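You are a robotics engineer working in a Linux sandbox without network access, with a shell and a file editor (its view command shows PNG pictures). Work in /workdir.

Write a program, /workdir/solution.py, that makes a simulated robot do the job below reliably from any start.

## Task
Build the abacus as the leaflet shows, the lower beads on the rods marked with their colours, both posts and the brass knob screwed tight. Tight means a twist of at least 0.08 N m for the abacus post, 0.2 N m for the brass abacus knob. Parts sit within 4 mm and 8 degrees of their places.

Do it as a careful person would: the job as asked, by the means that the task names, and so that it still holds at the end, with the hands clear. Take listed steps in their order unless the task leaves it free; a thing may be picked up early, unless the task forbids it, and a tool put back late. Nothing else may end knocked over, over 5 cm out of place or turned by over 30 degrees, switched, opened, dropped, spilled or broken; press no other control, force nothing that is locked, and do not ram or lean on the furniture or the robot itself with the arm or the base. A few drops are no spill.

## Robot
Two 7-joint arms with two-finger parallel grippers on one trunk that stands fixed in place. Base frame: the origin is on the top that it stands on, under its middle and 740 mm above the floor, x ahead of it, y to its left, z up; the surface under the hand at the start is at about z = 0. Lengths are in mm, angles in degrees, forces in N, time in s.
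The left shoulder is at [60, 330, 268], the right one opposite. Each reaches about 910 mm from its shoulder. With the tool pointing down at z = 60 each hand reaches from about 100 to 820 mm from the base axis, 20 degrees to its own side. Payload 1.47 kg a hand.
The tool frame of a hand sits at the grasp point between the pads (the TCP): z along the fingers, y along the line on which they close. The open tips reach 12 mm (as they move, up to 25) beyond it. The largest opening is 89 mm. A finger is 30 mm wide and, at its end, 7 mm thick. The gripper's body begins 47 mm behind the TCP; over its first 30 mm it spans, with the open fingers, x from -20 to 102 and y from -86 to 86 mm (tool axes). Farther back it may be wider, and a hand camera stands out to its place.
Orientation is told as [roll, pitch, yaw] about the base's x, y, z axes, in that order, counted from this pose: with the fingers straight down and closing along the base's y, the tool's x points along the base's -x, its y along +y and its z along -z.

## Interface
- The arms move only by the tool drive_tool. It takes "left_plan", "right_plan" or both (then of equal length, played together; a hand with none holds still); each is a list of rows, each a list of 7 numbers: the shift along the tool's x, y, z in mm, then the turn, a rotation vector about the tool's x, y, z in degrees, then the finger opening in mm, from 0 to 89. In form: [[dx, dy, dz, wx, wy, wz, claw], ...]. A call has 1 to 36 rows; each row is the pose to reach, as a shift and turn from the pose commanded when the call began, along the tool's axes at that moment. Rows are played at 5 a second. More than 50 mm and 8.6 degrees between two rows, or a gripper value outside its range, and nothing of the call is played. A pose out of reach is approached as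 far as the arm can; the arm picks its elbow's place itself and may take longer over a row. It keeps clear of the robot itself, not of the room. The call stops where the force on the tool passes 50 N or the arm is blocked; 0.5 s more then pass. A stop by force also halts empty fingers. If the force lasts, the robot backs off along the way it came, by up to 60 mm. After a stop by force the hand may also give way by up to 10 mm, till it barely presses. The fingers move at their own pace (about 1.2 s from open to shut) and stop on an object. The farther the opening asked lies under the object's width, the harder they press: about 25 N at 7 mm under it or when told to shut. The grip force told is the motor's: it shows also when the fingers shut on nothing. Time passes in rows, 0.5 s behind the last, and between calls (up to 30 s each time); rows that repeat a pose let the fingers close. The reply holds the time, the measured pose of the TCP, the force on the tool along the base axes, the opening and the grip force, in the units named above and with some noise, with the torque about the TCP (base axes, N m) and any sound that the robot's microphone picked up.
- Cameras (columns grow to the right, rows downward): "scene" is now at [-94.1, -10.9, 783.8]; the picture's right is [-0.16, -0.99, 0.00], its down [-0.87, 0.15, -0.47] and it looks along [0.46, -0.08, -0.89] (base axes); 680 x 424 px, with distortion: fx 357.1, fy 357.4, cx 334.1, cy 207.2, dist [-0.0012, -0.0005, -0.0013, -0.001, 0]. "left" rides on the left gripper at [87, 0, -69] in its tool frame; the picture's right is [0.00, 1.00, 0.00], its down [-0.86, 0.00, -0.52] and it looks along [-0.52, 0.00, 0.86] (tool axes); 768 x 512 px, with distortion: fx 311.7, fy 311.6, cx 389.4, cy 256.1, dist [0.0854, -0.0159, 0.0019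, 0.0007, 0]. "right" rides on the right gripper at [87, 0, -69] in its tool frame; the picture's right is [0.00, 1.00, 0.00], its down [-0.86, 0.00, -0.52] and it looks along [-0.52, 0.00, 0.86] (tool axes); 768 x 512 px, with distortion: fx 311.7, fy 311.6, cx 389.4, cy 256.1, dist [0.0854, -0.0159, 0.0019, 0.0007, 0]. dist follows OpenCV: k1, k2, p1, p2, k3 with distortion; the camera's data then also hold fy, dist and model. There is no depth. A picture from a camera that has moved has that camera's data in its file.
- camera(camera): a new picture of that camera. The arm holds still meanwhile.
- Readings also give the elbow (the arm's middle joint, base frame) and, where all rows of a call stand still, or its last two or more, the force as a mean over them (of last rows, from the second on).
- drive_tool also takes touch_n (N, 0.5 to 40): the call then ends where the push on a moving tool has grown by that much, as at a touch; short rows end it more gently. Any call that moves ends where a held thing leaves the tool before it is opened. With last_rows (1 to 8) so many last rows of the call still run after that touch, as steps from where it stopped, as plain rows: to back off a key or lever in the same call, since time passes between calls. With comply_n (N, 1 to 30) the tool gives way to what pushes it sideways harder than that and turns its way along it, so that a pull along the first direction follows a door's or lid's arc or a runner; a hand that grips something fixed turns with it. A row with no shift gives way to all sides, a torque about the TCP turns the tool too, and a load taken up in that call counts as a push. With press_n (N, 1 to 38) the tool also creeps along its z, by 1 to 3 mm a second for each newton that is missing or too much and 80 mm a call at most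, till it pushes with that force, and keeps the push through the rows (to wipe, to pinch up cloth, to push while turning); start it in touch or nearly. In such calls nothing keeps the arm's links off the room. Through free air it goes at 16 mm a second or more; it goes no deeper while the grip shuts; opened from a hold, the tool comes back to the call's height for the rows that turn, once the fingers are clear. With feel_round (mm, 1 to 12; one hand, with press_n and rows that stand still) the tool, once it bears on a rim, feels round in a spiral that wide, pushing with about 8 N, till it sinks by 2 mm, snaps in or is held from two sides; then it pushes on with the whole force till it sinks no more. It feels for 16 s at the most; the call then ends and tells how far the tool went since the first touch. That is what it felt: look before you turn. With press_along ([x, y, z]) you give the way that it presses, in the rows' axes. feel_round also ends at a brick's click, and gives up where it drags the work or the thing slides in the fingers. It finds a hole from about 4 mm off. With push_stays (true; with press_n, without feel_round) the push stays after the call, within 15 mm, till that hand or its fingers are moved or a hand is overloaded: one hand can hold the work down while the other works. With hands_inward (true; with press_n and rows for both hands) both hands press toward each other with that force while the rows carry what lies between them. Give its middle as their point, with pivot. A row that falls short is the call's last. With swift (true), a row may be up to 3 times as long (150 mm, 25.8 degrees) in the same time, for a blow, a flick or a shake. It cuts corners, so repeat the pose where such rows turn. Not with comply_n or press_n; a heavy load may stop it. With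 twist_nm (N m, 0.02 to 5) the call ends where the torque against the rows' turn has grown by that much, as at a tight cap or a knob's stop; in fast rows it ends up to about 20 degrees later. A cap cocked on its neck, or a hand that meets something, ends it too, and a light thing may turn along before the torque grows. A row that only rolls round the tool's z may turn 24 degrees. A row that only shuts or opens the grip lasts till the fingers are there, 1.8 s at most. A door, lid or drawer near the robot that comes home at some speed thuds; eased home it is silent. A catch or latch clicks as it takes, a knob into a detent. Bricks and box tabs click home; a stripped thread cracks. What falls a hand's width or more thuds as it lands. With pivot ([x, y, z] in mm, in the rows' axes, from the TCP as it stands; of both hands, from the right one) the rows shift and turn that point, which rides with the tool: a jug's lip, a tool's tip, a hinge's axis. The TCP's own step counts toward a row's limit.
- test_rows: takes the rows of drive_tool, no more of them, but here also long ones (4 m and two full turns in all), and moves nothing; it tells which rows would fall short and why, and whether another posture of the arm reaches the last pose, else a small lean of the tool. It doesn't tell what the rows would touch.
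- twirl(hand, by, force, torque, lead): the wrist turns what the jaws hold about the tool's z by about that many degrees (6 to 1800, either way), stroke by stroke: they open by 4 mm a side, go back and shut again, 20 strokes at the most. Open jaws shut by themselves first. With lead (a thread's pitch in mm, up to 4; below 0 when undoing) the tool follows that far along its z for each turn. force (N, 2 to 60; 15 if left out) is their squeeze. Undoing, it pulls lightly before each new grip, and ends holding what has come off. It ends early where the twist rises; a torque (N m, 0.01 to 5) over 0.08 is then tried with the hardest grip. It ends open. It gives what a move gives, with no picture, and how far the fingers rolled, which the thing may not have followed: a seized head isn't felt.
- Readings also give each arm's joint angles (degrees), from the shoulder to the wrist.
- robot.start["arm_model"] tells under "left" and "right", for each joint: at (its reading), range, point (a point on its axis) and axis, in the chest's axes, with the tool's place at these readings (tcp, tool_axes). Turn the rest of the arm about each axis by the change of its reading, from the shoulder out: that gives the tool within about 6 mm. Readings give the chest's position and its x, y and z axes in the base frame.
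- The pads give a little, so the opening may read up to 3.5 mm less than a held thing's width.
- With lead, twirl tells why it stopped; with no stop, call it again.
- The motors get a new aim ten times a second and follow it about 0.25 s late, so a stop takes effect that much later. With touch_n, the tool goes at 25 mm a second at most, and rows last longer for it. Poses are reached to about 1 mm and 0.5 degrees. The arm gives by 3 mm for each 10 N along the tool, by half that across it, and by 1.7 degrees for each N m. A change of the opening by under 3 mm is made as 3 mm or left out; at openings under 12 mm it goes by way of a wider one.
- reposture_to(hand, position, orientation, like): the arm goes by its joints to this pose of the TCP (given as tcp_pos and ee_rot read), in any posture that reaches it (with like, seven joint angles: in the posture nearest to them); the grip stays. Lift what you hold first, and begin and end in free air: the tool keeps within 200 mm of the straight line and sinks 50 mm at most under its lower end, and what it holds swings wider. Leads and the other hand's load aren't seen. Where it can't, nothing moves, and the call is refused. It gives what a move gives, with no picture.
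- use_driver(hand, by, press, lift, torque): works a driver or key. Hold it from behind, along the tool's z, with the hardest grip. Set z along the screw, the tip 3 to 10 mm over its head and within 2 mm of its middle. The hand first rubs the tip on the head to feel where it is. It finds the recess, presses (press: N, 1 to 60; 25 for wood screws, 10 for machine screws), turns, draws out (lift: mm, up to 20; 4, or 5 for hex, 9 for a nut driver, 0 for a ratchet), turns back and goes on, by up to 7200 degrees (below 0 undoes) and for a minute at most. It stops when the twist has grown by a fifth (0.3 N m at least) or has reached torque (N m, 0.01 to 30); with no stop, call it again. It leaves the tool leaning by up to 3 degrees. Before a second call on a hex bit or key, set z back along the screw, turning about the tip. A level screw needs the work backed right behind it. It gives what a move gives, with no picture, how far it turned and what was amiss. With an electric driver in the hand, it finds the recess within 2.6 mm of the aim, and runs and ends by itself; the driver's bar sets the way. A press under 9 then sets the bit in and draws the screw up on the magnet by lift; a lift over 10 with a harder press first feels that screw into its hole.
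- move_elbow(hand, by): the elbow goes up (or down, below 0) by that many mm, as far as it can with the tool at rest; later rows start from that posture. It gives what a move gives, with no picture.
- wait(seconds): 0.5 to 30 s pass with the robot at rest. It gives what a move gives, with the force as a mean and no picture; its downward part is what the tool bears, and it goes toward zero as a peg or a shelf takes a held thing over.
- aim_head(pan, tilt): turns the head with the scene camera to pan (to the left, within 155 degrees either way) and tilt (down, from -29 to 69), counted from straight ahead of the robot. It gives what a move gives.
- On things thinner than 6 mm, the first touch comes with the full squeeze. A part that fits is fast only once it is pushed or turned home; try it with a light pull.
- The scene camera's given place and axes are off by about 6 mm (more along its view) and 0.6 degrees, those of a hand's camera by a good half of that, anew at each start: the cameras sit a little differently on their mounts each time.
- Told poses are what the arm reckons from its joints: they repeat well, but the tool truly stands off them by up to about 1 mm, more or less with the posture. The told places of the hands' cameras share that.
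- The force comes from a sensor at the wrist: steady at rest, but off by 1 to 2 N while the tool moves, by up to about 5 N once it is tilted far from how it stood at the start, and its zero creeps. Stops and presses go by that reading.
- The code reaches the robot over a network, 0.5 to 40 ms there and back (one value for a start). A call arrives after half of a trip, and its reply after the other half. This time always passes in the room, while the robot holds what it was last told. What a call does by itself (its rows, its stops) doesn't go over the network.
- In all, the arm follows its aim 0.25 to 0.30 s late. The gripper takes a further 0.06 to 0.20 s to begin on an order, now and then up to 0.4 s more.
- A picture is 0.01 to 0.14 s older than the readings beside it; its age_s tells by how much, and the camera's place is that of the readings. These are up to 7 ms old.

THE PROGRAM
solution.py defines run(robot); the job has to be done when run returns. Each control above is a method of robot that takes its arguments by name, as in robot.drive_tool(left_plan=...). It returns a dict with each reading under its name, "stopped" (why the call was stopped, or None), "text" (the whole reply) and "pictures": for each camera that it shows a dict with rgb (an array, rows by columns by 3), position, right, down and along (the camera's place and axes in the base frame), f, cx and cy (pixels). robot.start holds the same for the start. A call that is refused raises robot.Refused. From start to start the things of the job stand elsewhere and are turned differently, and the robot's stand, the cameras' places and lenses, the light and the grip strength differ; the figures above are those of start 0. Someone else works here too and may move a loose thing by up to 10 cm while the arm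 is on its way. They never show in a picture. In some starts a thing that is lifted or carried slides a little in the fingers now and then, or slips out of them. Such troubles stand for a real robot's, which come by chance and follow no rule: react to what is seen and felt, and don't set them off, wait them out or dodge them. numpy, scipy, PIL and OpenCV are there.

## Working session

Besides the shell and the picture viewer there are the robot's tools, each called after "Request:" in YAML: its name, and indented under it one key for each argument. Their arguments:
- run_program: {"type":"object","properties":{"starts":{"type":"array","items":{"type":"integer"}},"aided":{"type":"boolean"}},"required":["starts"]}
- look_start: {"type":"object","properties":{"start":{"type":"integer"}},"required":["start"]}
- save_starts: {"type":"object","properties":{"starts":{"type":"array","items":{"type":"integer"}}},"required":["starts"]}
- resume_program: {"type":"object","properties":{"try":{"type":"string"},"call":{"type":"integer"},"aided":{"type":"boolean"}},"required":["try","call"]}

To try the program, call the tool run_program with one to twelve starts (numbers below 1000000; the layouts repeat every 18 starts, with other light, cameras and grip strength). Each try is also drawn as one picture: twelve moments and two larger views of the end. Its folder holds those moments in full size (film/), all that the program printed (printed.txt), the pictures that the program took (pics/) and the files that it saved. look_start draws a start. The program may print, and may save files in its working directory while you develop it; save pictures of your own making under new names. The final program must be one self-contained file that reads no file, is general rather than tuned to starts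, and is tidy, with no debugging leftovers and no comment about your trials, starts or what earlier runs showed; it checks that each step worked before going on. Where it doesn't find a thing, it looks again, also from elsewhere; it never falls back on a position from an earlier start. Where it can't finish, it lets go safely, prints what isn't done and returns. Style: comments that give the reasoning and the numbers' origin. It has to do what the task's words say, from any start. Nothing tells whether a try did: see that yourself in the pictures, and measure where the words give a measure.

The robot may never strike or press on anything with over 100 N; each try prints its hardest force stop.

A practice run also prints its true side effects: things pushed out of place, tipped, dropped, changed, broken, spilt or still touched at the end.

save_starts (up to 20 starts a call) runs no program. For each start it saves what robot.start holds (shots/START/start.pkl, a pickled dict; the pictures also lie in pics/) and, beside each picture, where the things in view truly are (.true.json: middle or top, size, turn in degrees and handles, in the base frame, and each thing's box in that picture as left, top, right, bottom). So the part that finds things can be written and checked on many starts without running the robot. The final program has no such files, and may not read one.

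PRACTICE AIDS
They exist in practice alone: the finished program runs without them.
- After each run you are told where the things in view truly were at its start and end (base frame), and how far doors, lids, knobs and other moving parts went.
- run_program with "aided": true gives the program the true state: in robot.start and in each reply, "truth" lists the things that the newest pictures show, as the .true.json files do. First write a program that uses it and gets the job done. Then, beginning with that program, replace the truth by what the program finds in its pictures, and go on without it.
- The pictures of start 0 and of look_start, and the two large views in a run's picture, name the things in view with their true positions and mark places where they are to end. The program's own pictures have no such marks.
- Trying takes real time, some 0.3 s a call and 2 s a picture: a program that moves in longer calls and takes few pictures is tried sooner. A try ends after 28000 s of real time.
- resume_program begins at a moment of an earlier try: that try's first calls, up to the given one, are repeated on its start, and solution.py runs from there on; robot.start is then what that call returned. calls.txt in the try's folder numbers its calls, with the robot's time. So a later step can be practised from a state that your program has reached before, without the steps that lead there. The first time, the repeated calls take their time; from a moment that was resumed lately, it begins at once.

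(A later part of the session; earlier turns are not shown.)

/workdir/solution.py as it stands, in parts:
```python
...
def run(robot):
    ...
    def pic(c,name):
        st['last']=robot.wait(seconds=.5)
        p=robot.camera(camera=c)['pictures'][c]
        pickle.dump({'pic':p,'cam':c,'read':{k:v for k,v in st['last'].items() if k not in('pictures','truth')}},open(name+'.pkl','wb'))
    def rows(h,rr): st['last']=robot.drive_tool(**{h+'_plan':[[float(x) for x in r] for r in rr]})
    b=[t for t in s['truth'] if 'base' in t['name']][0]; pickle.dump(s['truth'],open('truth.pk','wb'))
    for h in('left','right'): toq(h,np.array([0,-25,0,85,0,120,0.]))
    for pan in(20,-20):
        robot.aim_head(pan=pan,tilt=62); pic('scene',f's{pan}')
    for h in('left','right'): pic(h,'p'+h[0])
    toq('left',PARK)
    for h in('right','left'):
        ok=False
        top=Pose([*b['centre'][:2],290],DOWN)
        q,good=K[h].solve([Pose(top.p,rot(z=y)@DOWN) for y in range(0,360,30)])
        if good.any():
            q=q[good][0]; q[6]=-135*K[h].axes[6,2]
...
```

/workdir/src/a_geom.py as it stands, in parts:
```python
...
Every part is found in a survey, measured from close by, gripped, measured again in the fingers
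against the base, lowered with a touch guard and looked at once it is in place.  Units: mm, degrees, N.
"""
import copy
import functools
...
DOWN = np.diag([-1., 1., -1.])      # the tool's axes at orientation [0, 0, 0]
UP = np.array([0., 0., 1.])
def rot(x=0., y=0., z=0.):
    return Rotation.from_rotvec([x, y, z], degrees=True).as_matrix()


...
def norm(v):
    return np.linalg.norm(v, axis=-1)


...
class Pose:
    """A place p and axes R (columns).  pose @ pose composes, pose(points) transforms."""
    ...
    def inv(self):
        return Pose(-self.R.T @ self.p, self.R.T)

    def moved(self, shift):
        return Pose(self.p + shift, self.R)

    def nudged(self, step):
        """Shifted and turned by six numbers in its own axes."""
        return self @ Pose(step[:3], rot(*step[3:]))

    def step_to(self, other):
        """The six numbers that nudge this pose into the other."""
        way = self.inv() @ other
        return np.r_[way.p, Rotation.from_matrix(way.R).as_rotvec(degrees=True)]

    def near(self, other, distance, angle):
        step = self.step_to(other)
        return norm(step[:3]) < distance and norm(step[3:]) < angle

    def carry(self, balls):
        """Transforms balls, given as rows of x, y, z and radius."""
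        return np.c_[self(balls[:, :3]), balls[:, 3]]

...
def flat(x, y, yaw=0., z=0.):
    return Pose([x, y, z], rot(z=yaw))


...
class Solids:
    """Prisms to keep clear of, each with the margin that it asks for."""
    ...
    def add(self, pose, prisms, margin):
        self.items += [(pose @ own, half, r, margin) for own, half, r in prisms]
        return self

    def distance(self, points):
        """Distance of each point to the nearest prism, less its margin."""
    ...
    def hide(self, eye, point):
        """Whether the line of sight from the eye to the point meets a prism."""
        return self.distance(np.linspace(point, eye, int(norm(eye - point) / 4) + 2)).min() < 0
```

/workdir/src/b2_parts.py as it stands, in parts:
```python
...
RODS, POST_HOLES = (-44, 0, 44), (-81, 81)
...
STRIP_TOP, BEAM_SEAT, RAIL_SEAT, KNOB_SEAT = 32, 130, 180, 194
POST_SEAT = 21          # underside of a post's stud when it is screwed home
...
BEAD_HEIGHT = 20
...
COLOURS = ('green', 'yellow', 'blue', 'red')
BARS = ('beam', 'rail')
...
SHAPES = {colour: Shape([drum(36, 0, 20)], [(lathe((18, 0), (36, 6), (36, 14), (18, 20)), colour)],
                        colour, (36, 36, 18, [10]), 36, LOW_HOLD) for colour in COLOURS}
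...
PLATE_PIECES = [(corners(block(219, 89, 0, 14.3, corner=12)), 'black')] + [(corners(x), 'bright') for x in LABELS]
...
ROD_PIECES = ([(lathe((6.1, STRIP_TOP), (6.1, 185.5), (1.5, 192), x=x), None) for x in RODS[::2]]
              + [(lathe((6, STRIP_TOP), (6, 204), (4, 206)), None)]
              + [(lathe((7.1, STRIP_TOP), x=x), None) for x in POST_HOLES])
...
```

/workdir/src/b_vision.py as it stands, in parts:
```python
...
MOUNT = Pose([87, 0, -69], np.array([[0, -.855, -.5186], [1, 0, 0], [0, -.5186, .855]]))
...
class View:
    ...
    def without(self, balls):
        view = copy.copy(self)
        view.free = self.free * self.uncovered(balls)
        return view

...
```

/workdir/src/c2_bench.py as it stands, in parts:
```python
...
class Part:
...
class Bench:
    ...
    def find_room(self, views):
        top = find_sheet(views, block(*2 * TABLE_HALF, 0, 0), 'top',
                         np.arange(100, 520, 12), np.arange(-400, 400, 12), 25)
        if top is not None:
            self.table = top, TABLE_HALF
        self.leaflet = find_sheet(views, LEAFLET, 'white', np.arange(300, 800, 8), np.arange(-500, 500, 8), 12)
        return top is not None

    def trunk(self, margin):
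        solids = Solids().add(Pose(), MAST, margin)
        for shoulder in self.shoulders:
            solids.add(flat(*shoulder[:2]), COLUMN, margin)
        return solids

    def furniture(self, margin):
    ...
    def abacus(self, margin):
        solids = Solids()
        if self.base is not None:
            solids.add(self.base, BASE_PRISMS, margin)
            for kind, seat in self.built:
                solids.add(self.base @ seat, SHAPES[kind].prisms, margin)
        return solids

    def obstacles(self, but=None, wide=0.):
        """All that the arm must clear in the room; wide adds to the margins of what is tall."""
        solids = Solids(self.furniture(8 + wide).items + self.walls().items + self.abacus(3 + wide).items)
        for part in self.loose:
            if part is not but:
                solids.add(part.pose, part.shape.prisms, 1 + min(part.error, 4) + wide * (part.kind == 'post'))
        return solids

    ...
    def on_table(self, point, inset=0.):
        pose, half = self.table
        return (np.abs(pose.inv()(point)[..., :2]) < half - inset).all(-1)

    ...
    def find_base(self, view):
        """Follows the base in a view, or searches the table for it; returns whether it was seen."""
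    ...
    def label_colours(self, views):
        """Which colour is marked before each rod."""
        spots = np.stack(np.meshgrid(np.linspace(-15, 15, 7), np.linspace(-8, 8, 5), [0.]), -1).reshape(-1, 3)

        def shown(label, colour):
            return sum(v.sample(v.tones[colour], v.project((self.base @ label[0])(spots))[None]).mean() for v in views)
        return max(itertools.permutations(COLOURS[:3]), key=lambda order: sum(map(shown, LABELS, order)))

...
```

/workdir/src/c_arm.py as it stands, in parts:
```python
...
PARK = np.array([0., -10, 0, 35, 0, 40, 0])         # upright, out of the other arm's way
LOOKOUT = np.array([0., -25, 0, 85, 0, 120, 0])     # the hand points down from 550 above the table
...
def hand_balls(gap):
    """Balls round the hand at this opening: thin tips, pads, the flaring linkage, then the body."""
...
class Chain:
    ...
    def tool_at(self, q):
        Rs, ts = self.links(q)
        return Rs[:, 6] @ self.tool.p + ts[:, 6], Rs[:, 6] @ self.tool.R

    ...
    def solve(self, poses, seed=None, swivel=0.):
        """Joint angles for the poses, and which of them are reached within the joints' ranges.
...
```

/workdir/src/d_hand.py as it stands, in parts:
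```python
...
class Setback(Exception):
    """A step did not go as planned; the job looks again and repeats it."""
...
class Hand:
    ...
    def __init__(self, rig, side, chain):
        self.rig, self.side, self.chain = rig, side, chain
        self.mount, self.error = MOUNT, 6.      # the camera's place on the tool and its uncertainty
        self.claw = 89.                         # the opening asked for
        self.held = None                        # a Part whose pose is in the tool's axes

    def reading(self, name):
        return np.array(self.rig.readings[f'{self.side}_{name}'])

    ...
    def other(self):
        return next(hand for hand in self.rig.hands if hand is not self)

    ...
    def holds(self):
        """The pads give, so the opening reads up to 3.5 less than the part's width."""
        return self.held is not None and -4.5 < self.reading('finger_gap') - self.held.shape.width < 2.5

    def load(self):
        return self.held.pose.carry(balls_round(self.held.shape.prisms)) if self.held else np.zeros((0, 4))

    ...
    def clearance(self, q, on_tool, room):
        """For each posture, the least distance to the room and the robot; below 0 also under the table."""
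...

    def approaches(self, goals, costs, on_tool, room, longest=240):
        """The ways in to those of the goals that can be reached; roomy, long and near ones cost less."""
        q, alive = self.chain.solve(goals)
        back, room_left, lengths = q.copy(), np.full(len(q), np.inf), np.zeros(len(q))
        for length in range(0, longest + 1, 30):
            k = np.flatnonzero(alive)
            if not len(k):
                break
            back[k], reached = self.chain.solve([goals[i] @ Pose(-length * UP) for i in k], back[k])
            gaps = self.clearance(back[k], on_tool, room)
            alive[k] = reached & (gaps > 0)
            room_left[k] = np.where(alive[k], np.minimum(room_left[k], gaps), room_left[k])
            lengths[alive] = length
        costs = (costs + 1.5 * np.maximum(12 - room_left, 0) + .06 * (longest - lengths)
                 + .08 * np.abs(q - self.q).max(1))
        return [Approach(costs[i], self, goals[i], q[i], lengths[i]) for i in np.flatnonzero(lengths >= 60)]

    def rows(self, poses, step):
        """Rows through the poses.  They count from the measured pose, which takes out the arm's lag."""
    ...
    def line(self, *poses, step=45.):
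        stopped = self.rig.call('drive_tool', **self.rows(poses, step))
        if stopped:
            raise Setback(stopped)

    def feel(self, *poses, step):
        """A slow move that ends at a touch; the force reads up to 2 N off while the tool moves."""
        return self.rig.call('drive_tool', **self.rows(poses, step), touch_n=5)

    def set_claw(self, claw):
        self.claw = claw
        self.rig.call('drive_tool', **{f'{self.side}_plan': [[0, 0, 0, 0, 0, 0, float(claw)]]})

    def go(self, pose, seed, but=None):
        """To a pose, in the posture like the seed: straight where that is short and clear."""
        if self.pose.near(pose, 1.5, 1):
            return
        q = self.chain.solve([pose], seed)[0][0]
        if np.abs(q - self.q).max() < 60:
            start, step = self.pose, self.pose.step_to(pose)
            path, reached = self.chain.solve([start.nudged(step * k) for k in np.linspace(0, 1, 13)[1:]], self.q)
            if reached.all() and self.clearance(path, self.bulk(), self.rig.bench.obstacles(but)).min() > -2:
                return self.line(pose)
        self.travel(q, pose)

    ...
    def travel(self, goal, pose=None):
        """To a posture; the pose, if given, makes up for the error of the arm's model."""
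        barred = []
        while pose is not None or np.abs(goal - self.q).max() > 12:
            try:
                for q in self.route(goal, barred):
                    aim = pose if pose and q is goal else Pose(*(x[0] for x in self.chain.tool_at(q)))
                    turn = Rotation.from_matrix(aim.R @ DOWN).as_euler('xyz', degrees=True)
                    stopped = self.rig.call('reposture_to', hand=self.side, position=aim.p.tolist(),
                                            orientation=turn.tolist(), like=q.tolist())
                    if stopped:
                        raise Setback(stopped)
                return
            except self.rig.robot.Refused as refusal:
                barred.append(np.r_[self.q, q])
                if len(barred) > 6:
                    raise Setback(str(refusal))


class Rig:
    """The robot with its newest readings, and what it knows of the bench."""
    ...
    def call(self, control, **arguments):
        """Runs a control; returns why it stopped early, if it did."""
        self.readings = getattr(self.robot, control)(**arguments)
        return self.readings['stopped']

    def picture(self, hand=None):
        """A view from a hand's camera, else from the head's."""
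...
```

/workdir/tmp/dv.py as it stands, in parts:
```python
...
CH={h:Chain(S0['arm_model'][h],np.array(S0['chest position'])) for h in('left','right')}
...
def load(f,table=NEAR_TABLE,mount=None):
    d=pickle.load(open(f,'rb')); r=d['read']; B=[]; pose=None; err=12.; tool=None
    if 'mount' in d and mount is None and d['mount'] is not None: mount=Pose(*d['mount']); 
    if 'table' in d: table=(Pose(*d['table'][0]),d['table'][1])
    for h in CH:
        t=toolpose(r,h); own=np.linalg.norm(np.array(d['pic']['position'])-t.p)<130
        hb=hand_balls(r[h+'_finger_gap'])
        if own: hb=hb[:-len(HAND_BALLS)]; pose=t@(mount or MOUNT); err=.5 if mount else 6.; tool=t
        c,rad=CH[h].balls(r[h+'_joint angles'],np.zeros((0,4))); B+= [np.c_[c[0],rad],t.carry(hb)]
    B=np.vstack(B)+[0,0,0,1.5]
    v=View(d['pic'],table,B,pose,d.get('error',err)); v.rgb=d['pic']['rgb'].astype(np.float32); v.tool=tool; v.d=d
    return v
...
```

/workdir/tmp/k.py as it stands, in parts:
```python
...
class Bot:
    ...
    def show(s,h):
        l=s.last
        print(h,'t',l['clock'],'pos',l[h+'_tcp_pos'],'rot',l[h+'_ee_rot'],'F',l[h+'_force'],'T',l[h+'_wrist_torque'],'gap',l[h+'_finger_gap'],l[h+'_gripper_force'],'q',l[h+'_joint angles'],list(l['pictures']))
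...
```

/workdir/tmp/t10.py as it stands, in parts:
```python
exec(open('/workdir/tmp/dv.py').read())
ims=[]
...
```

```bash
cd /workdir; python3 - <<'E'
def sub(f,a,b):
    s=open(f).read(); assert s.count(a)==1,(f,a,s.count(a)); open(f,'w').write(s.replace(a,b))
f='src/d_hand.py'
sub(f,"        self.held = None                        # a Part whose pose is in the tool's axes\n",
"        self.held = None                        # a Part whose pose is in the tool's axes\n        self.exit = None                        # where the way that it came in by begins\n")
sub(f,"def approaches(self, goals, costs, on_tool, room, longest=240):","def approaches(self, goals, costs, on_tool, room, least=60, longest=240):")
sub(f,"np.flatnonzero(lengths >= 60)","np.flatnonzero(lengths >= least)")
sub(f,'''    def go(self, pose, seed, but=None):''','''    def leave(self):
        """Backs out along the tool's z, gently at first."""
        if self.exit is not None:
            length = -self.pose.inv()(self.exit.p)[2]
            if length > 5:
                self.line(*[self.pose @ Pose(-x * UP) for x in (8, 26, length) if x <= length])
            self.exit = None

    def go(self, pose, seed, but=None):''')
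sub(f,'''        barred = []
        while pose is not None or np.abs(goal - self.q).max() > 12:
''','''        self.leave()
        barred = []
        while pose is not None or np.abs(goal - self.q).max() > 12:
''')
E
cat > src/e_job.py <<'E'

# --------------------------------------------------------------------------------------- job

class Unfinished(Exception):
    """Something that the job needs is not to be found or not to be done."""


# Heights of a part's underside over the table while it goes on.  meet: it may first touch.
# home: below this it is on.  bottom: the tool goes no further.  Beads and the beam are let go
# where the palm is still 10 above the brass rod; they slide the rest of the way.
Fitting = namedtuple('Fitting', 'meet home bottom torque')
FITTINGS = dict.fromkeys(COLOURS + ('beam',), Fitting(206, 176, 144, 0))
FITTINGS['rail'] = Fitting(206, RAIL_SEAT + 2.5, RAIL_SEAT - 3, 0)
# A thread starts about 5.5 below the rim; the torques asked lie a third above those of the task.
FITTINGS['post'] = Fitting(STRIP_TOP, STRIP_TOP - 3.3, POST_SEAT, .12)
FITTINGS['knob'] = Fitting(206, 203.3, KNOB_SEAT, .27)

ABOVE_RODS = 228
FINGER_ROOM = 7         # between an open finger and the part that it goes down beside
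CLOSE_LOOK = 60         # the last look at a part is from this far before the grip


def grip_pose(shape, tilt):
    """The tool in a part's axes.  A tilted finger dips with one corner, so it takes the part there."""
    a = np.radians(tilt)
    depth = 8 / (np.cos(a) + abs(np.sin(a)))
    contact = [-np.sign(tilt) * (15 - depth), 0, 24.5 - depth]
    R = DOWN @ rot(y=tilt)
    return Pose((shape.hold - 16.5) * UP - R @ contact, R)


def backed(pose, length):
    return pose @ Pose(-length * UP)


def cheapest(ways):
    return min(ways, key=lambda way: way.cost, default=None)


class Job:
    def __init__(self, robot):
        self.rig = Rig(robot)
        self.bench, self.hands = self.rig.bench, self.rig.hands
        self.todo = None        # (kind, seat in the base's axes) of what is still to be mounted

    # ---- looking

    def observe(self, view, around=None):
        kinds = {kind for kind, _ in self.todo}
        self.bench.loose = [part for part in self.bench.loose if part.kind in kinds]
        return self.bench.observe(view, sorted(kinds), around)

    def head_views(self):
        for hand in self.hands:
            hand.travel(LOOKOUT)
        for pan in (20, -20):
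            self.rig.call('aim_head', pan=pan, tilt=62)
            yield self.rig.picture()

    def hand_views(self):
        """From high up, all round each arm; then from further out and from between the arms."""
        for posture in (LOOKOUT, [0, 15, 0, 65, 0, 100, 0], [50, 0, 0, 90, 0, 90, 0]):
            for hand in self.hands:
                hand.other.travel(PARK)
                inward = -np.sign(hand.chain.shoulder[1]) * hand.chain.axes[0, 2]
                for roll in (-120, 0, 120):
                    with contextlib.suppress(Setback):
                        hand.travel(np.r_[inward * posture[0], posture[1:6], roll])
                        yield self.rig.picture(hand)

    def search(self, what, found):
        """Looks from ever more places until a view satisfies found."""
        if not any(map(found, itertools.chain(self.head_views(), self.hand_views()))):
            raise Unfinished(f'{what} is not to be found')

    def calibrate(self, hand):
        """Finds the camera's true place on the tool; returns the views.

        While the hand rolls above the base, the mount's error turns with it and the base does not.
        """
        above = self.bench.base.p + 290 * UP
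        q, reached = hand.chain.solve([Pose(above, rot(z=yaw) @ DOWN) for yaw in range(0, 360, 30)])
        if not reached.any():
            return []
        hand.other.travel(PARK)
        views = []
        for roll in (-135, -45, 45, 135):
            hand.travel(np.r_[q[reached][0, :6], roll])
            views.append(self.rig.picture(hand))
        if not self.bench.find_base(views[-1]):
            raise Setback('the base is not under the hand')
        base, mount = self.bench.base, hand.mount
        for pieces, reach in ((PLATE_PIECES, 10), (PLATE_PIECES + ROD_PIECES, 5), (PLATE_PIECES + ROD_PIECES, 3)):
            base, support, step = fit(pieces, base, views, [5, 5, 0, 0, 0, 3], reach, [4, 4, 8, .5, .5, .3])
            mount = mount.nudged(step)
            for view in views:
                view.pose, view.error = view.pose.nudged(step), .5
        if min(fit(PLATE_PIECES, base, [view], np.zeros(6), 2)[1] for view in views) < .5:
            raise Setback('the views of the base disagree')
        self.bench.base, hand.mount, hand.error = base, mount, .5
        return views

    def survey(self):
        """Finds the room, the base and the parts, and lists the leaflet's steps."""
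        views = list(self.head_views())
        self.bench.find_room(views)
        close = []
        for hand in self.hands:
            for _ in range(3):
                if not any(map(self.bench.find_base, views if not close else close[-1:])):
                    self.search('the base', self.bench.find_base)
                try:
                    close += self.calibrate(hand)
                    break
                except Setback:
                    views, close = list(self.head_views()), []
        if not close:
            raise Unfinished('no hand gets a good look at the base')
        self.todo = [('post', flat(x, 0, z=POST_SEAT)) for x in POST_HOLES]
        for colour, x in zip(self.bench.label_colours(close), RODS):
            self.todo += [(colour, flat(x, 0, z=STRIP_TOP + k * BEAD_HEIGHT)) for k in range(4)]
        self.todo += [('beam', flat(0, 0, z=BEAM_SEAT))] + [('red', flat(x, 0, z=BEAM_SEAT + 12)) for x in RODS]
        self.todo += [('rail', flat(0, 0, z=RAIL_SEAT)), ('knob', flat(0, 0, z=KNOB_SEAT))]
        for view in views + close:
            self.observe(view)

    # ---- fetching

    def grips(self, hand, part, tilts):
        """The ways to grip a part.  Its sight from the camera must be free for the last look."""
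        yaws = (0, 180) if part.kind in BARS else range(0, 360, 15)
        options = [(part.pose @ flat(0, 0, yaw) @ grip_pose(part.shape, tilt), abs(tilt) / 2)
                   for tilt in tilts for yaw in yaws]
        options = [x for x in options if not any(x[0].near(goal, 30, 25) for goal in part.refused)]
        if not options:
            return []
        goals, costs = zip(*options)
        room = self.bench.obstacles(but=part)
        ways = hand.approaches(goals, np.array(costs), hand_balls(part.shape.width + 2 * FINGER_ROOM), room)
        screens = Solids(self.bench.trunk(8).items + self.bench.abacus(8).items + self.bench.furniture(0).items)
        seen = part.pose((part.shape.hold - 12) * UP)
        return [way._replace(cost=way.cost + 25 * sum(screens.hide(backed(way.goal, back)(MOUNT.p), seen)
                                                      for back in (CLOSE_LOOK, way.length)))
                for way in sorted(ways, key=lambda way: way.cost)[:16]]

    def best_grip(self, kind, builders):
        """The part and the way to grip it: upright with a hand that can mount it, else anyhow."""
        parts = [part for part in self.bench.loose if part.kind == kind]
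        stages = [(builders, [0])] + [(self.hands, [0, -20, 20, 35, 50, 65])] * (kind != 'post')
        for hands, tilts in stages:
            options = [(way.cost + 12 / (.3 + part.evidence) + 8 * (hand.pose.p[2] > 800), part, way)
                       for part in parts for hand in hands for way in self.grips(hand, part, tilts)]
            if options:
                return min(options, key=lambda option: option[0])[1:]
        return None, None

    def pick(self, kind, builders):
        """Goes to a part, looks from high and from close by, grips and lifts it; returns the hand."""
        shown, searched = [], False
        for _ in range(14):
            part, way = self.best_grip(kind, builders)
            if part is None:
                if searched:
                    break
                self.search(f'a {kind} part within reach', lambda view: self.observe(view) and self.best_grip(kind, builders)[0])
                shown, searched = [], True
                continue
            hand, high, low = way.hand, backed(way.goal, way.length), backed(way.goal, CLOSE_LOOK)
            if part in shown and hand.pose.near(low, 20, 20):
                if self.grasp(part, way):
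                    return hand
                continue
            hand.other.travel(PARK)
            on_its_way = part in shown and any(hand.pose.near(x, 70, 50) for x in (high, low))
            hand.go(low if on_its_way else high, way.q, part)
            hand.exit = high
            shown = self.observe(self.rig.picture(hand), part.pose.p)
            if part not in shown and part in self.bench.loose:
                self.bench.loose.remove(part)
        raise Setback(f'no grip on a {kind} part')

    def grasp(self, part, way):
        hand = way.hand
        opening = part.shape.width + 2 * FINGER_ROOM
        path = backed(way.goal, 45), way.goal
        part.refused.append(way.goal)       # should this fail, another grip is to be tried
        if 'fall short: row' in self.rig.robot.test_rows(**hand.rows(path, 45))['text']:
            return False
        hand.claw = opening
        hand.feel(*path, step=5)
        if not hand.pose.near(way.goal, 3, 3):
            raise Setback('the fingers met something on their way down')
        miss = hand.pose.inv()(way.goal.p) * [1, 0, 1]      # closing centres the part along y
        tilt = np.degrees(np.arcsin(way.goal.R[2, 0]))
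        hand.set_claw(0)
        hand.held = Part(part.kind, Pose(miss) @ grip_pose(part.shape, tilt).inv())
        hand.origin = part.pose
        self.bench.loose.remove(part)
        if not hand.holds():
            raise Setback(f'the fingers missed the {part.kind} part')
        hand.leave()
        return True

    def put_down(self, hand, builders):
        """Sets the held part where a building hand can take it upright; a post goes back into the stand."""
        part = hand.held
        for _ in range(4):
            room = self.bench.obstacles()
            if part.kind == 'post':
                spots = [hand.origin.p]
            else:
                spots = np.stack(np.meshgrid(np.arange(100, 700, 40.), np.arange(-600, 600, 40.), [0.]), -1).reshape(-1, 3)
                spare = np.minimum(room.distance(spots + 10 * UP), self.bench.trunk(110).distance(spots))
                reach = np.array([np.abs(norm((spots - x.chain.shoulder)[:, :2]) - 440) for x in (hand, *builders)])
                cost = (norm(spots - hand.pose.p) / 4 + 3 * np.maximum(75 - spare, 0)
                        + 3 * np.maximum(np.maximum(reach[0], reach[1:].min(0)) - 130, 0) + 1e4 * ~self.bench.on_table(spots, 110))
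                spots = spots[np.argsort(cost)[:8]]
            goals = [Pose(spot + .5 * UP, rot(z=yaw)) @ part.pose.inv() for spot in spots for yaw in range(0, 360, 30)]
            bulk = np.vstack([hand_balls(part.shape.width + 10), hand.load()[:0 if part.kind == 'post' else None]])
            way = cheapest(hand.approaches(goals, np.arange(len(goals)) // 12, bulk, room, 120))
            if way is None:
                break
            high = backed(way.goal, way.length)
            hand.go(high, way.q)
            hand.exit = high
            self.observe(self.rig.picture(hand).without(hand.pose.carry(hand.load())), way.goal.p)
            if hand.clearance(way.q, bulk, self.bench.obstacles())[0] > 0:
                hand.line(backed(way.goal, 30))
                hand.feel(way.goal, step=3)
                rest = hand.pose @ part.pose
                self.bench.loose.append(Part(part.kind, flat(*rest.p[:2], rest.yaw, spots[0][2]), 3, 2))
                return self.let_go(hand)
        raise Setback(f'no room to put the {part.kind} part down')

    @staticmethod
    def let_go(hand):
        hand.set_claw(hand.held.shape.width + 9)
        hand.held = None
        hand.leave()

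    # ---- mounting

    def placing(self, hand, kind, seat, held):
        """The best way down to a seat, for a part that has this pose in the tool's axes."""
        # Fingers close across the row, clear of the neighbours.  Screwed parts stand higher, and
        # are seen best from before the row.  The camera should be on the side of the labels.
        bottom, screwed = FITTINGS[kind].bottom + 6, FITTINGS[kind].torque > 0
        yaws = np.add.outer([0, 180], [0] if kind in BARS else [-34, -17, 0, 17, 34]).ravel() + 90 * screwed
        goals = [self.bench.base @ flat(seat.p[0], 0, yaw, bottom) @ held.inv() for yaw in yaws]
        length = max(30 * int(np.ceil((ABOVE_RODS - bottom) / 30)), 30)
        ways = hand.approaches(goals, -6 * np.sin(np.radians(yaws)), hand_balls(SHAPES[kind].width + 9),
                               self.bench.obstacles(), min(length, 120), length)
        return cheapest(way for way in ways if not screwed or hand.roll(way.q) < 30)    # room for the first turn

    def measure(self, hand):
        """Looks at the base and at how the part sits in the fingers; returns whether the base kept its place."""
        view, before, part = self.rig.picture(hand), self.bench.base, hand.held
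        if not hand.holds():
            raise Setback(f'the {part.kind} part has left the fingers')
        # Between flat pads it can only have slid along them or swung about the closing line.
        pose, support, _ = fit([x for x in part.shape.pieces if x[1]], hand.pose @ part.pose, [view], [3, 1, 3, 0, 2, 0], 14)
        pose = fit(part.shape.pieces, pose, [view], [3, 1, 3, 0, 2, 0], 3)[0]
        if support < .4:
            raise Setback(f'the {part.kind} part sits askew in the fingers')
        part.pose = hand.pose.inv() @ pose
        if not self.bench.find_base(view.without(hand.pose.carry(hand.load()))):
            raise Setback('the base is not under the hand')
        return before.near(self.bench.base, 10, 8)

    def aim(self, hand, kind, seat):
        """Brings the held part over its seat and measures; returns its yaw in the base's axes."""
        for _ in range(4):
            way = self.placing(hand, kind, seat, hand.held.pose)
            if way is None:
                raise Setback(f'no way down to the seat of the {kind} part')
            yaw = (self.bench.base.inv() @ way.goal @ hand.held.pose).yaw
            stations = [backed(way.goal, way.length)]
            if kind == 'post':          # once more from lower down, where it still shows against the table
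                stations.append(backed(way.goal, 105))
            elif kind in BARS:          # it hides the base from the camera unless held aside
                aside = [stations[0].moved(self.bench.base.R[:, 1] * y) for y in (-95, 95)]
                q, reached = hand.chain.solve(aside, way.q)
                usable = reached & (hand.clearance(q, hand.bulk(), self.bench.obstacles()) > 10)
                stations = [aside[usable.argmax()]]
            for station in stations:
                hand.go(station, way.q)
                hand.exit = stations[0]
                if not self.measure(hand):
                    break
            else:
                return yaw
        raise Setback('the base keeps moving')

    def insert(self, hand, kind, seat, yaw):
        """Lowers the part until it is on.  A thread that meets the rim is tried a millimetre aside."""
        meet, home, bottom, torque = FITTINGS[kind]
        base, held = self.bench.base, hand.held.pose

        def tool(height, shift=(0, 0)):
            return base @ flat(seat.p[0] + shift[0], shift[1], yaw, height) @ held.inv()

        if kind in BARS:
            hand.line(tool(ABOVE_RODS + 4))
        ring = [1.1 * rot(z=angle)[:2, 0] for angle in (0, 180, 60, 240, 120, 300)]
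        for shift in [(0, 0)] + ring * (torque > 0):
            hand.line(tool(meet + 12, shift))
            hand.feel(tool(meet + 6, shift), tool(bottom, shift), step=2.5 if torque or kind == 'rail' else 4)
            if not hand.holds():
                raise Setback(f'the {kind} part has left the fingers')
            if (base.inv() @ hand.pose @ held).p[2] < home:
                return
            hand.line(backed(hand.pose, 18))
        raise Setback(f'the {kind} part does not go on')

    def screw(self, hand, kind):
        """Starts the thread about the part's own axis, takes it again dead centre and turns it tight."""
        part = hand.held
        axis = hand.pose @ part.pose
        hand.line(axis @ flat(0, 0, -120, -1) @ part.pose.inv())
        hand.set_claw(part.shape.width + 8)
        hand.held = None
        centred = flat(*axis.p[:2], axis.yaw - 120, axis.p[2]) @ grip_pose(part.shape, 0)
        if not hand.pose.near(centred, 1.2, 1):
            hand.line(centred)
        for _ in range(5):      # the threads' pitch is 1; a call ends after about a minute
            stopped = self.rig.call('twirl', hand=hand.side, by=1800, torque=FITTINGS[kind].torque, lead=1)
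            if stopped:
                break
        hand.claw = float(hand.reading('finger_gap'))
        hand.leave()
        if 'torque asked' not in (stopped or ''):
            raise Setback(f'the {kind} does not get tight')

    def is_seated(self, hand, kind, seat):
        view = self.rig.picture(hand)
        pose, support, _ = fit([x for x in SHAPES[kind].pieces if x[1]], self.bench.base @ seat, [view], [1, 1, 3, 0, 0, 1], 5)
        return True

    def mount(self, kind, seat):
        upright = grip_pose(SHAPES[kind], 0).inv()
        builders = [hand for hand in self.hands if hand.error < 1 and self.placing(hand, kind, seat, upright)]
        if not builders:
            raise Unfinished(f'no hand reaches the seat of the {kind} part')
        hand = next((hand for hand in self.hands if hand.held), None) or self.pick(kind, builders)
        if hand not in builders or not hand.held.pose.near(upright, 8, 12):
            self.put_down(hand, builders)
            hand = self.pick(kind, builders)
        if hand not in builders or not hand.held.pose.near(upright, 8, 12):
            raise Setback(f'no upright grip on the {kind} part')
        self.insert(hand, kind, seat, self.aim(hand, kind, seat))
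        if FITTINGS[kind].torque:
            self.screw(hand, kind)
        else:
            self.let_go(hand)
        if not self.is_seated(hand, kind, seat):
            raise Setback(f'the {kind} part is not on its seat')

    def recover(self):
        """After a setback: backs out, opens empty fingers and looks at what lies below."""
        for hand in self.hands:
            busy = hand.held or hand.exit
            if hand.held and not hand.holds():
                hand.set_claw(hand.held.shape.width + 9)
                hand.held = None
            hand.leave()
            if busy and not hand.held:
                self.observe(self.rig.picture(hand))

    def build(self):
        self.survey()
        while self.todo:
            for _ in range(6):
                try:
                    self.recover()
                    self.mount(*self.todo[0])
                    break
                except Setback as setback:
                    reason = setback
                    print('Trying again:', reason)
            else:
                raise Unfinished(reason)
            self.bench.built.append(self.todo.pop(0))

    def withdraw(self):
        with contextlib.suppress(Setback):
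            for hand in self.hands:
                if hand.holds():
                    self.put_down(hand, [hand])
        for hand in self.hands:
            with contextlib.suppress(Setback):
                hand.travel(PARK)


def run(robot):
    job = Job(robot)
    try:
        job.build()
        print('The abacus is built.')
    except (Unfinished, Setback) as reason:
        left = 'everything' if job.todo is None else ', '.join(kind for kind, _ in job.todo)
        print(f'Stopped: {reason}. Not mounted: {left}.')
    job.withdraw()
E
sed -i 's/^import copy$/import contextlib\nimport copy/' src/a_geom.py
cat > dev/logwrap.py <<'E'

# ================= development logging (not part of the final program)
import pickle as _pk, time as _time, traceback as _tb, builtins as _bi, os as _os
np.set_printoptions(suppress=True, precision=1, linewidth=220)
_F = None; _N = [0, 0]; _T0 = _time.time(); _RIG = []
def L(*a):
    global _F
    if _F is None: _F = open('log.txt', 'w')
    _bi.print(f"{_RIG[0].readings['clock']:7.1f}" if _RIG else '', *a, file=_F, flush=True)
def print(*a):
    L('PRINT', *a); _bi.print(round(_RIG[0].readings['clock']), *[str(x)[:110] for x in a])
def _ps(p): return 'None' if p is None else f"{np.round(p.p,1)}{np.round(Rotation.from_matrix(p.R).as_euler('xyz',degrees=True),1)}"
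_call = Rig.call
def _call2(self, control, **kw):
    if not _RIG: _RIG.append(self)
    try: s = _call(self, control, **kw)
    except self.robot.Refused as e:
        L('REFUSED', control, kw.get('hand'), np.round(kw.get('like', [0])), e); raise
    r = self.readings
    if control == 'wait': return s
    h = kw.get('hand') or ('left' if 'left_plan' in kw else 'right')
    L(f"  {control[:6]}{'*' if 'touch_n' in kw else ' '} {h[0]} {r[h+'_tcp_pos']} {r[h+'_ee_rot']} g{r[h+'_finger_gap']} F{r[h+'_force']} q{np.round(r[h+'_joint angles']).astype(int).tolist()}",
      {k: r[k] for k in ('heard', 'fingers rolled', 'strokes') if r.get(k)} or '', ('STOP ' + s[:150]) if s else '',
      ('OFFLIKE ' + str(np.round(kw['like']))) if 'like' in kw and np.abs(np.array(kw['like']) - r[h+'_joint angles']).max() > 20 else '')
    return s
Rig.call = _call2
_pic = Rig.picture
def _pic2(self, hand=None):
    got = {}; cam = self.robot.camera
    class Spy:
        def __getattr__(s, n, r=self.robot):
            if n != 'camera': return getattr(r, n)
            def f(**k): got.update(cam(**k)); return got
            return f
    real = self.robot; self.robot = Spy()
    try: v = _pic(self, hand)
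    finally: self.robot = real
    _N[0] += 1; name = hand.side if hand else 'scene'; b = self.bench; pp = lambda p: None if p is None else (p.p, p.R)
    pic = dict(got['pictures'][name]); pic['png'] = cv2.imencode('.png', pic.pop('rgb'))[1]
    _pk.dump({'pic': pic, 'cam': name, 'read': {k: x for k, x in self.readings.items() if k not in ('pictures', 'truth')}, 'truth': got.get('truth'),
              'mount': pp(hand.mount) if hand else None, 'error': v.error, 'table': (pp(b.table[0]), b.table[1]), 'base': pp(b.base), 'leaflet': pp(b.leaflet), 'stand': pp(b.stand),
              'built': [(k, pp(p)) for k, p in b.built], 'loose': [(x.kind, pp(x.pose), x.error, x.evidence) for x in b.loose],
              'held': (hand.held.kind, pp(hand.held.pose)) if hand and hand.held else None, 'by': _tb.extract_stack()[-2].name}, open(f'p{_N[0]:03d}.pkl', 'wb'))
    L(f'  PIC {_N[0]} {name} {_tb.extract_stack()[-2].name}')
    return v
Rig.picture = _pic2
_fit = fit
def fit(pieces, pose, views, free, reach=6, mount=None):
    r = _fit(pieces, pose, views, free, reach, mount); by = _tb.extract_stack(limit=2)[0].name
    if by in ('measure', 'is_seated', 'calibrate', 'in_hand'): L(f'    fit {by} sup {r[1]:.2f} step {pose.step_to(r[0])}', r[2] if mount else '')
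    return r
def _trace(cls, name, show):
    f = getattr(cls, name)
    def g(self, *a, **k):
        t = _time.process_time()
        r = f(self, *a, **k); L(f'{name}:', show(self, a, r), f'({_time.process_time()-t:.1f}s)'); return r
    setattr(cls, name, g)
_trace(Bench, 'find_room', lambda s, a, r: f'{r} {_ps(s.table[0])} {_ps(s.leaflet)}')
_trace(Bench, 'find_base', lambda s, a, r: f'{r} {_ps(s.base)}')
_trace(Bench, 'fit_base', lambda s, a, r: f'{r[1]:.2f}')
_trace(Bench, 'observe', lambda s, a, r: f'{len(r)} shown of {len(s.loose)}')
_trace(Job, 'survey', lambda s, a, r: [(x.kind, *np.round(x.pose.p[:2]).astype(int).tolist(), round(float(x.evidence), 1)) for x in s.bench.loose])
_trace(Job, 'best_grip', lambda s, a, r: r[0] and f'{r[0].kind} {_ps(r[0].pose)} ev {r[0].evidence:.1f} {r[1].hand.side} cost {r[1].cost:.0f} len {r[1].length} {_ps(Pose(r[1].goal.p, r[1].goal.R @ DOWN))}')
_trace(Job, 'measure', lambda s, a, r: f'{r} held {_ps(Pose(a[0].held.pose.p, a[0].held.pose.R @ DOWN))}')
_trace(Job, 'insert', lambda s, a, r: f'{a[1]} at {_ps(s.bench.base.inv() @ a[0].pose @ a[0].held.pose)}')
_trace(Job, 'mount', lambda s, a, r: f'DONE {a[0]} {a[1].p} real {_time.time()-_T0:.0f}')
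_run = run
def run(robot):
    tr = robot.test_rows
    class Spy:
        def __getattr__(s, n):
            if n != 'test_rows': return getattr(robot, n)
            def f(**k):
                r = tr(**k); L('  test_rows', r['text'][:300]); return r
            return f
    try: _run(Spy())
    except Exception: L(_tb.format_exc()); _bi.print(_tb.format_exc()[-900:])
E
cat > mk.sh <<'E'
#!/bin/bash
# mk.sh dev | final
cd /workdir
cat src/a_geom.py src/b_vision.py src/b2_parts.py src/c_arm.py > solution.py; echo >> solution.py; echo >> solution.py
cat src/c2_bench.py src/d_hand.py src/e_job.py >> solution.py
[ "$1" = dev ] && cat dev/logwrap.py $2 >> solution.py
python3 -c "import ast;ast.parse(open('solution.py').read())"; wc -l solution.py
E
chmod +x mk.sh; ./mk.sh dev
python3 - <<'E'
s=open('/workdir/tmp/dv.py').read()
s=s.replace("r=d['read']; B=[]","r=d['read']\n    if 'png' in d['pic']: d['pic']['rgb']=cv2.imdecode(d['pic']['png'],1)\n    B=[]")
open('/workdir/tmp/dv.py','w').write(s)
E
cat > tmp/fake.py <<'E'
exec(open('/workdir/tmp/dv.py').read())
class Fake:
    class Refused(Exception): pass
    def __init__(s,k): s.start=pickle.load(open(f'/workdir/shots/{k}/start.pkl','rb'))
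def setq(job,h,q):
    hand=[x for x in job.hands if x.side==h][0]; p,R=hand.chain.tool_at(q); r=job.rig.readings
    r[h+'_joint angles']=list(q); r[h+'_tcp_pos']=list(p[0]); r[h+'_ee_rot']=list(Rotation.from_matrix(R[0]@DOWN).as_euler('xyz',degrees=True))
E
cat > tmp/t11.py <<'E'
exec(open('/workdir/tmp/fake.py').read())
import json
for k in map(int,sys.argv[1:]):
    job=Job(Fake(k)); B=job.bench; t0=time.time()
    f=f'runs/009_start{k}/bench.pk'
    if os.path.exists(f):
        B.table,B.leaflet,B.base,B.stand,L=pickle.load(open(f,'rb')); B.loose=[Part(a,b,1.,2.) for a,b,c in L if c<10]
    else:
        tr=json.load(open(glob.glob(f'shots/{k}/pics/*scene*.true.json')[0]))['things']; B.table=flat(400,0),np.array([600.,900])
        B.base=flat(*tr[0]['centre'][:2],tr[0]['yaw']); B.loose=[Part(t['name'].split()[0],flat(*t['centre'][:2]),1.,2.) for t in tr[1:] if 'bead' in t['name']]
    for h in CH: setq(job,h,PARK)
    out=[]
    for kind,x in (('post',-81),('post',81),('green',-44),('blue',44),('beam',0),('knob',0)):
        out.append(''.join(h.side[0] for h in job.hands if job.placing(h,kind,flat(x,0),grip_pose(SHAPES[kind],0).inv())))
    print(k,B.base.p[:2],round(B.base.yaw),out,round(time.time()-t0,1))
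    bu=[h for h in job.hands if h.side[0] in out[2]]
    allp=list(B.loose)
    for p in allp:
        if any(job.grips(h,p,[0]) for h in bu): continue
        w=cheapest([w for h in job.hands for w in job.grips(h,p,[0,-20,20,35,50,65])])
        print('    ',p.kind,p.pose.p[:2].round(),None if w is None else (w.hand.side,round(w.cost),w.length,round(np.degrees(np.arcsin(w.goal.R[2,0]))),w.q.round()))
    print('   ',round(time.time()-t0,1))
E
(python3 tmp/t11.py 0 1 2 3 4 5 6 7 8 > tmp/o1.txt 2>&1 & python3 tmp/t11.py 9 10 11 12 13 14 15 16 17 > tmp/o2.txt 2>&1; wait); cat tmp/o1.txt tmp/o2.txt
```

```text
1376 solution.py
0 [380. -98.] -90 ['lr', 'lr', 'lr', 'lr', 'lr', 'lr'] 0.3
     yellow [  76. -198.] ('left', 43, np.float64(240.0), 50, array([  81.,   23.,    0.,  131.,  119.,   34., -151.]))
     yellow [ 76. 222.] ('right', 58, np.float64(240.0), 65, array([  66.,   47.,    0.,  100.,   68.,   74., -146.]))
     red [ 196. -386.] ('left', 19, np.float64(210.0), 20, array([ 74.,  66.,   0.,  50.,  22.,  61., -86.]))
     red [142. 184.] ('right', 16, np.float64(240.0), -20, array([ 75.,  33.,   0., 106.,  22.,  54.,  45.]))
    1.7
1 [470. -23.] -126 ['lr', 'lr', 'lr', 'lr', 'lr', 'lr'] 0.2
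     green [197. 304.] ('right', 16, np.float64(240.0), -20, array([72., 50.,  0., 78., 24., 56., 73.]))
     yellow [ 189. -321.] ('left', 16, np.float64(240.0), -20, array([73., 53.,  0., 73., 24., 58., 75.]))
     yellow [273. 375.] ('right', 16, np.float64(240.0), 20, array([ 70.,  60.,   0.,  63.,  21.,  46., -64.]))
     red [ 287. -369.] ('left', 16, np.float64(240.0), 20, array([ 68.,  60.,   0.,  63.,  22.,  47., -65.]))
    1.8
2 [ 414.37 -139.41] 97 ['r', 'lr', 'lr', 'lr', 'lr', 'lr'] 0.3
     green [179. 118.] ('left', 32, np.float64(240.0), -20, array([ 68.,  -6.,   0., 161., -18.,  42., -22.]))
     green [-34. 114.] ('left', 21, np.float64(240.0), 20, array([123., -16.,   0., 173., -42.,  31., 131.]))
     blue [104. 229.] None
     knob [ 129. -158.] ('left', 16, np.float64(240.0), -20, array([ 76.,  28.,   0., 113.,  23.,  51.,  44.]))
     red [ 63. -64.] ('left', 37, np.float64(210.0), -20, array([ 84.,  17.,   0., 131.,  16.,  49.,  26.]))
     yellow [ 113. -427.] None
     red [ 220. -438.] ('right', 21, np.float64(240.0), -20, array([-33., -12.,   0., 167.,  -1.,  45.,  -2.]))
     post [154. 209.] ('left', 20, np.float64(240.0), -20, array([ 55., -47.,   0., 162.,  -2.,  85.,  -5.]))
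     post [133. 245.] ('left', 21, np.float64(240.0), -20, array([ 41., -61.,   0., 168.,   4.,  92.,  11.]))
    2.9
3 [ 399.26 -174.67] 6 ['lr', 'lr', 'lr', 'lr', 'lr', 'lr'] 0.2
     rail [ 452. -575.] None
     knob [ 248. -493.] ('right', 20, np.float64(240.0), -20, array([-42.,  -2.,   0., 156.,   2.,  46.,   2.]))
     blue [ 223. -316.] ('left', 16, np.float64(240.0), 20, array([ 73.,  44.,   0.,  91.,  27.,  34., -68.]))
     beam [-119.   79.] None
     green [ 118. -529.] ('right', 20, np.float64(240.0), -20, array([-74., -10.,   0., 164.,   1.,  45.,   1.]))
     rail [ 494. -574.] None
    1.9
4 [ 328. -121.] -164 ['lr', 'lr', 'lr', 'lr', 'lr', 'lr'] 0.3
     green [ 155. -323.] ('left', 46, np.float64(210.0), 50, array([  66.,   60.,    0.,   67.,   52.,   73., -125.]))
     green [56. 78.] ('right', 40, np.float64(240.0), 35, array([  78.,   26.,    0.,  120.,   28.,   63., -152.]))
     yellow [ 157. -218.] ('left', 16, np.float64(240.0), -20, array([ 74.,  36.,   0., 101.,  25.,  51.,  57.]))
    1.5
5 [298.28 -87.05] -91 ['lr', 'lr', 'lr', 'lr', 'lr', 'lr'] 0.3
     blue [89. 42.] ('right', 41, np.float64(240.0), 35, array([  70.,   11.,    0.,  144.,   56.,   44., -143.]))
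     blue [157. 192.] ('right', 16, np.float64(240.0), -20, array([ 73.,  32.,   0., 108.,  26.,  49.,  55.]))
     blue [ 137. -268.] None
     yellow [ 165. -202.] ('left', 16, np.float64(240.0), -20, array([ 73.,  34.,   0., 105.,  25.,  50.,  55.]))
     red [ 479. -380.] ('right', 28, np.float64(240.0), -20, array([ -8.,  24.,   0., 120.,   3.,  57.,   5.]))
     yellow [ 387. -420.] ('right', 20, np.float64(240.0), -20, array([-18.,   0.,   0., 158.,  55.,  22.,  65.]))
     knob [   1. -177.] ('left', 37, np.float64(240.0), 50, array([  82.,   26.,    0.,  128.,   88.,   45., -145.]))
     green [ 205. -337.] ('left', 17, np.float64(240.0), -20, array([73., 53.,  0., 73., 25., 52., 87.]))
     knob [ 160. -445.] ('left', 33, np.float64(240.0), 50, array([  73.,   68.,    0.,   56.,   64.,   49., -104.]))
     rail [  60. -563.] ('right', 31, np.float64(240.0), -20, array([-94.,  -6.,   0., 160.,   8.,  45.,  10.]))
     rail [  71. -534.] ('right', 31, np.float64(240.0), -20, array([-92., -11.,   0., 166.,   9.,  44.,  11.]))
    2.8
6 [ 344. -197.] -88 ['lr', 'r', 'lr', 'lr', 'lr', 'lr'] 0.2
     green [94. -2.] None
     yellow [ 207. -341.] ('left', 19, np.float64(240.0), 20, array([ 74.,  51.,   0.,  79.,  26.,  44., -79.]))
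     blue [ 112. -188.] ('left', 28, np.float64(240.0), -20, array([ 84.,  23.,   0., 128.,  43.,  17., 104.]))
    1.5
7 [407. -99.] -89 ['lr', 'lr', 'lr', 'lr', 'lr', 'lr'] 0.2
     green [  78. -142.] ('left', 17, np.float64(240.0), -20, array([ 82.,  20.,   0., 129.,  37.,  34.,  66.]))
     blue [224. 336.] ('right', 16, np.float64(240.0), 20, array([ 73.,  48.,   0.,  84.,  25.,  36., -65.]))
     red [166. 213.] ('right', 16, np.float64(240.0), -20, array([ 73.,  36.,   0., 102.,  25.,  52.,  56.]))
    1.7
8 [ 436.32 -205.91] -94 ['lr', 'r', 'lr', 'r', 'lr', 'lr'] 0.2
     yellow [ 254. -373.] ('left', 16, np.float64(240.0), 20, array([ 71.,  58.,   0.,  67.,  22.,  44., -63.]))
     knob [ 520. -594.] None
     green [ 205. -460.] ('right', 21, np.float64(240.0), -20, array([-43., -12.,   0., 167.,   1.,  45.,   1.]))
     yellow [ 178. -391.] ('left', 25, np.float64(240.0), 35, array([ 74.,  57.,   0.,  71.,  47.,  44., -93.]))
    2.0
9 [456.79 388.93] 180 ['l', 'l', 'l', 'l', 'l', 'l'] 0.2
     yellow [215. 295.] ('right', 16, np.float64(240.0), -20, array([70., 49.,  0., 79., 24., 56., 71.]))
     green [230. 217.] ('right', 6, np.float64(240.0), 0, array([ 73.,  35.,   0., 103.,  -0.,  42.,  58.]))
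     yellow [ 93. -58.] ('left', 29, np.float64(240.0), -20, array([ 80.,  17.,   0., 131.,  15.,  50.,  24.]))
     blue [133. 412.] ('right', 49, np.float64(240.0), 50, array([  72.,   68.,    0.,   55.,   59.,   61., -110.]))
     rail [ 564. -226.] ('right', 7, np.float64(240.0), 0, array([ 12.,  26.,   0., 118.,  -0.,  35.,  88.]))
    2.1
10 [417.  26.] -85 ['lr', 'lr', 'lr', 'lr', 'lr', 'lr'] 0.2
     green [232. 293.] ('right', 16, np.float64(240.0), -20, array([69., 50.,  0., 77., 24., 57., 70.]))
     green [ 305. -366.] ('left', 15, np.float64(240.0), 20, array([ 68.,  58.,   0.,  68.,  19.,  40., -50.]))
     yellow [  62. -207.] ('left', 48, np.float64(240.0), 65, array([  67.,   52.,    0.,   89.,   57.,   84., -145.]))
     yellow [257. 411.] ('right', 16, np.float64(240.0), 20, array([ 73.,  65.,   0.,  54.,  15.,  44., -41.]))
     blue [142. 228.] ('right', 32, np.float64(240.0), -20, array([ 77.,  32.,   0., 110.,  33.,  36.,  80.]))
    2.0
11 [410. -80.] -90 ['lr', 'lr', 'lr', 'lr', 'lr', 'lr'] 0.2
     yellow [ 183. -334.] ('left', 19, np.float64(240.0), -20, array([74., 55.,  0., 68., 23., 59., 76.]))
    1.3
12 [410.17 -78.55] -90 ['lr', 'lr', 'lr', 'lr', 'lr', 'lr'] 0.3
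     green [176. 266.] ('right', 18, np.float64(240.0), -20, array([ 75.,  36.,   0., 104.,  32.,  34.,  95.]))
     red [264. 311.] ('right', 17, np.float64(240.0), -20, array([67., 52.,  0., 74., 25., 54., 82.]))
     beam [486.  15.] None
     yellow [ 205. -426.] ('right', 21, np.float64(240.0), -20, array([-33., -16.,   0., 171.,  -1.,  46.,  -2.]))
     beam [ -69. -197.] ('right', 35, np.float64(60.0), -20, array([125., -17.,   0., 172.,  16.,  43.,  20.]))
     rail [178. 463.] None
     rail [145. 565.] None
     post [204. 407.] ('right', 24, np.float64(180.0), 20, array([ 75.,  53.,   0.,  52.,  16.,  61., -51.]))
     post [214. 377.] ('left', 21, np.float64(240.0), 20, array([ -43.,  -64.,    0.,  171.,   18.,   83., -121.]))
     post [226. 340.] ('right', 16, np.float64(240.0), 20, array([ 74.,  35.,   0.,  84.,  15.,  45., -40.]))
     post [ 126. -444.] ('right', 25, np.float64(240.0), -20, array([-87., -68.,   0., 172.,  15.,  90.,  46.]))
     post [ 150. -414.] ('right', 23, np.float64(240.0), -20, array([-68., -66.,   0., 171.,  12.,  92.,  36.]))
     post [746. 371.] ('left', 44, np.float64(240.0), 50, array([  -2.,   26.,    0.,  105.,   90.,   13., -101.]))
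    3.8
13 [342.95 -89.57] -79 ['lr', 'lr', 'lr', 'lr', 'lr', 'lr'] 0.3
     red [ 38. 133.] ('left', 21, np.float64(240.0), -20, array([ 86., -15.,   0., 170.,  20.,  42.,  24.]))
     blue [219. 310.] ('right', 16, np.float64(240.0), -20, array([70., 53.,  0., 73., 24., 59., 72.]))
     green [86. 29.] None
     green [  42. -124.] ('left', 24, np.float64(240.0), -20, array([ 87.,  17.,   0., 133.,  40.,  31.,  67.]))
     green [ 120. -179.] ('left', 17, np.float64(240.0), -20, array([ 79.,  24.,   0., 123.,  38.,  32.,  77.]))
     yellow [  55. -246.] None
     knob [ 223. -283.] ('left', 16, np.float64(240.0), -20, array([69., 48.,  0., 82., 24., 55., 70.]))
     yellow [ 201. -453.] ('right', 21, np.float64(240.0), -20, array([-42., -14.,   0., 168.,   1.,  45.,   2.]))
     blue [  87. -466.] None
     rail [ -16. -548.] ('right', 31, np.float64(240.0), -20, array([-112.,   -5.,    0.,  160.,    5.,   45.,    7.]))
     beam [  74. -787.] None
     post [  98. -387.] None
    3.0
14 [ 425. -165.] -89 ['lr', 'r', 'lr', 'lr', 'lr', 'lr'] 0.2
     yellow [ 237. -496.] ('right', 20, np.float64(240.0), -20, array([-44.,  -3.,   0., 158.,   1.,  46.,   1.]))
     blue [67. 88.] ('right', 29, np.float64(240.0), 35, array([  75.,   24.,    0.,  124.,   36.,   58., -146.]))
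    1.4
15 [ 388. -242.] 28 ['r', 'r', 'lr', 'lr', 'lr', 'lr'] 0.2
     yellow [ 221. -396.] ('left', 18, np.float64(240.0), 20, array([ 73.,  66.,   0.,  52.,  22.,  55., -73.]))
     red [ 238. -463.] ('right', 20, np.float64(240.0), -20, array([-35.,  -7.,   0., 162.,  -3.,  45.,  -3.]))
    1.4
16 [416. -31.] 92 ['lr', 'lr', 'lr', 'lr', 'lr', 'lr'] 0.2
     green [226. 318.] ('right', 16, np.float64(240.0), 20, array([ 73.,  45.,   0.,  90.,  26.,  34., -68.]))
    1.4
17 [423.32 149.85] -84 ['l', 'lr', 'lr', 'lr', 'lr', 'lr'] 0.3
     blue [147. 238.] ('right', 31, np.float64(240.0), -20, array([ 76.,  36.,   0., 102.,  29.,  45.,  70.]))
     green [266. 399.] ('right', 16, np.float64(240.0), 20, array([ 72.,  62.,   0.,  59.,  16.,  42., -43.]))
     red [138. 401.] None
     red [86. 16.] None
     blue [163. 476.] ('left', 21, np.float64(240.0), -20, array([-56., -15.,   0., 170.,   2.,  45.,   2.]))
     rail [ 121. -503.] None
     post [ 762. -154.] ('right', 20, np.float64(240.0), -20, array([  18.,   45.,    0.,   65.,  -18.,   57., -124.]))
     rail [ -4. 493.] ('left', 32, np.float64(240.0), -20, array([-118.,  -17.,    0.,  172.,   10.,   45.,   12.]))
     rail [ 99. 400.] None
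     rail [ 49. 445.] None
     rail [ 73. 423.] None
    2.5
```

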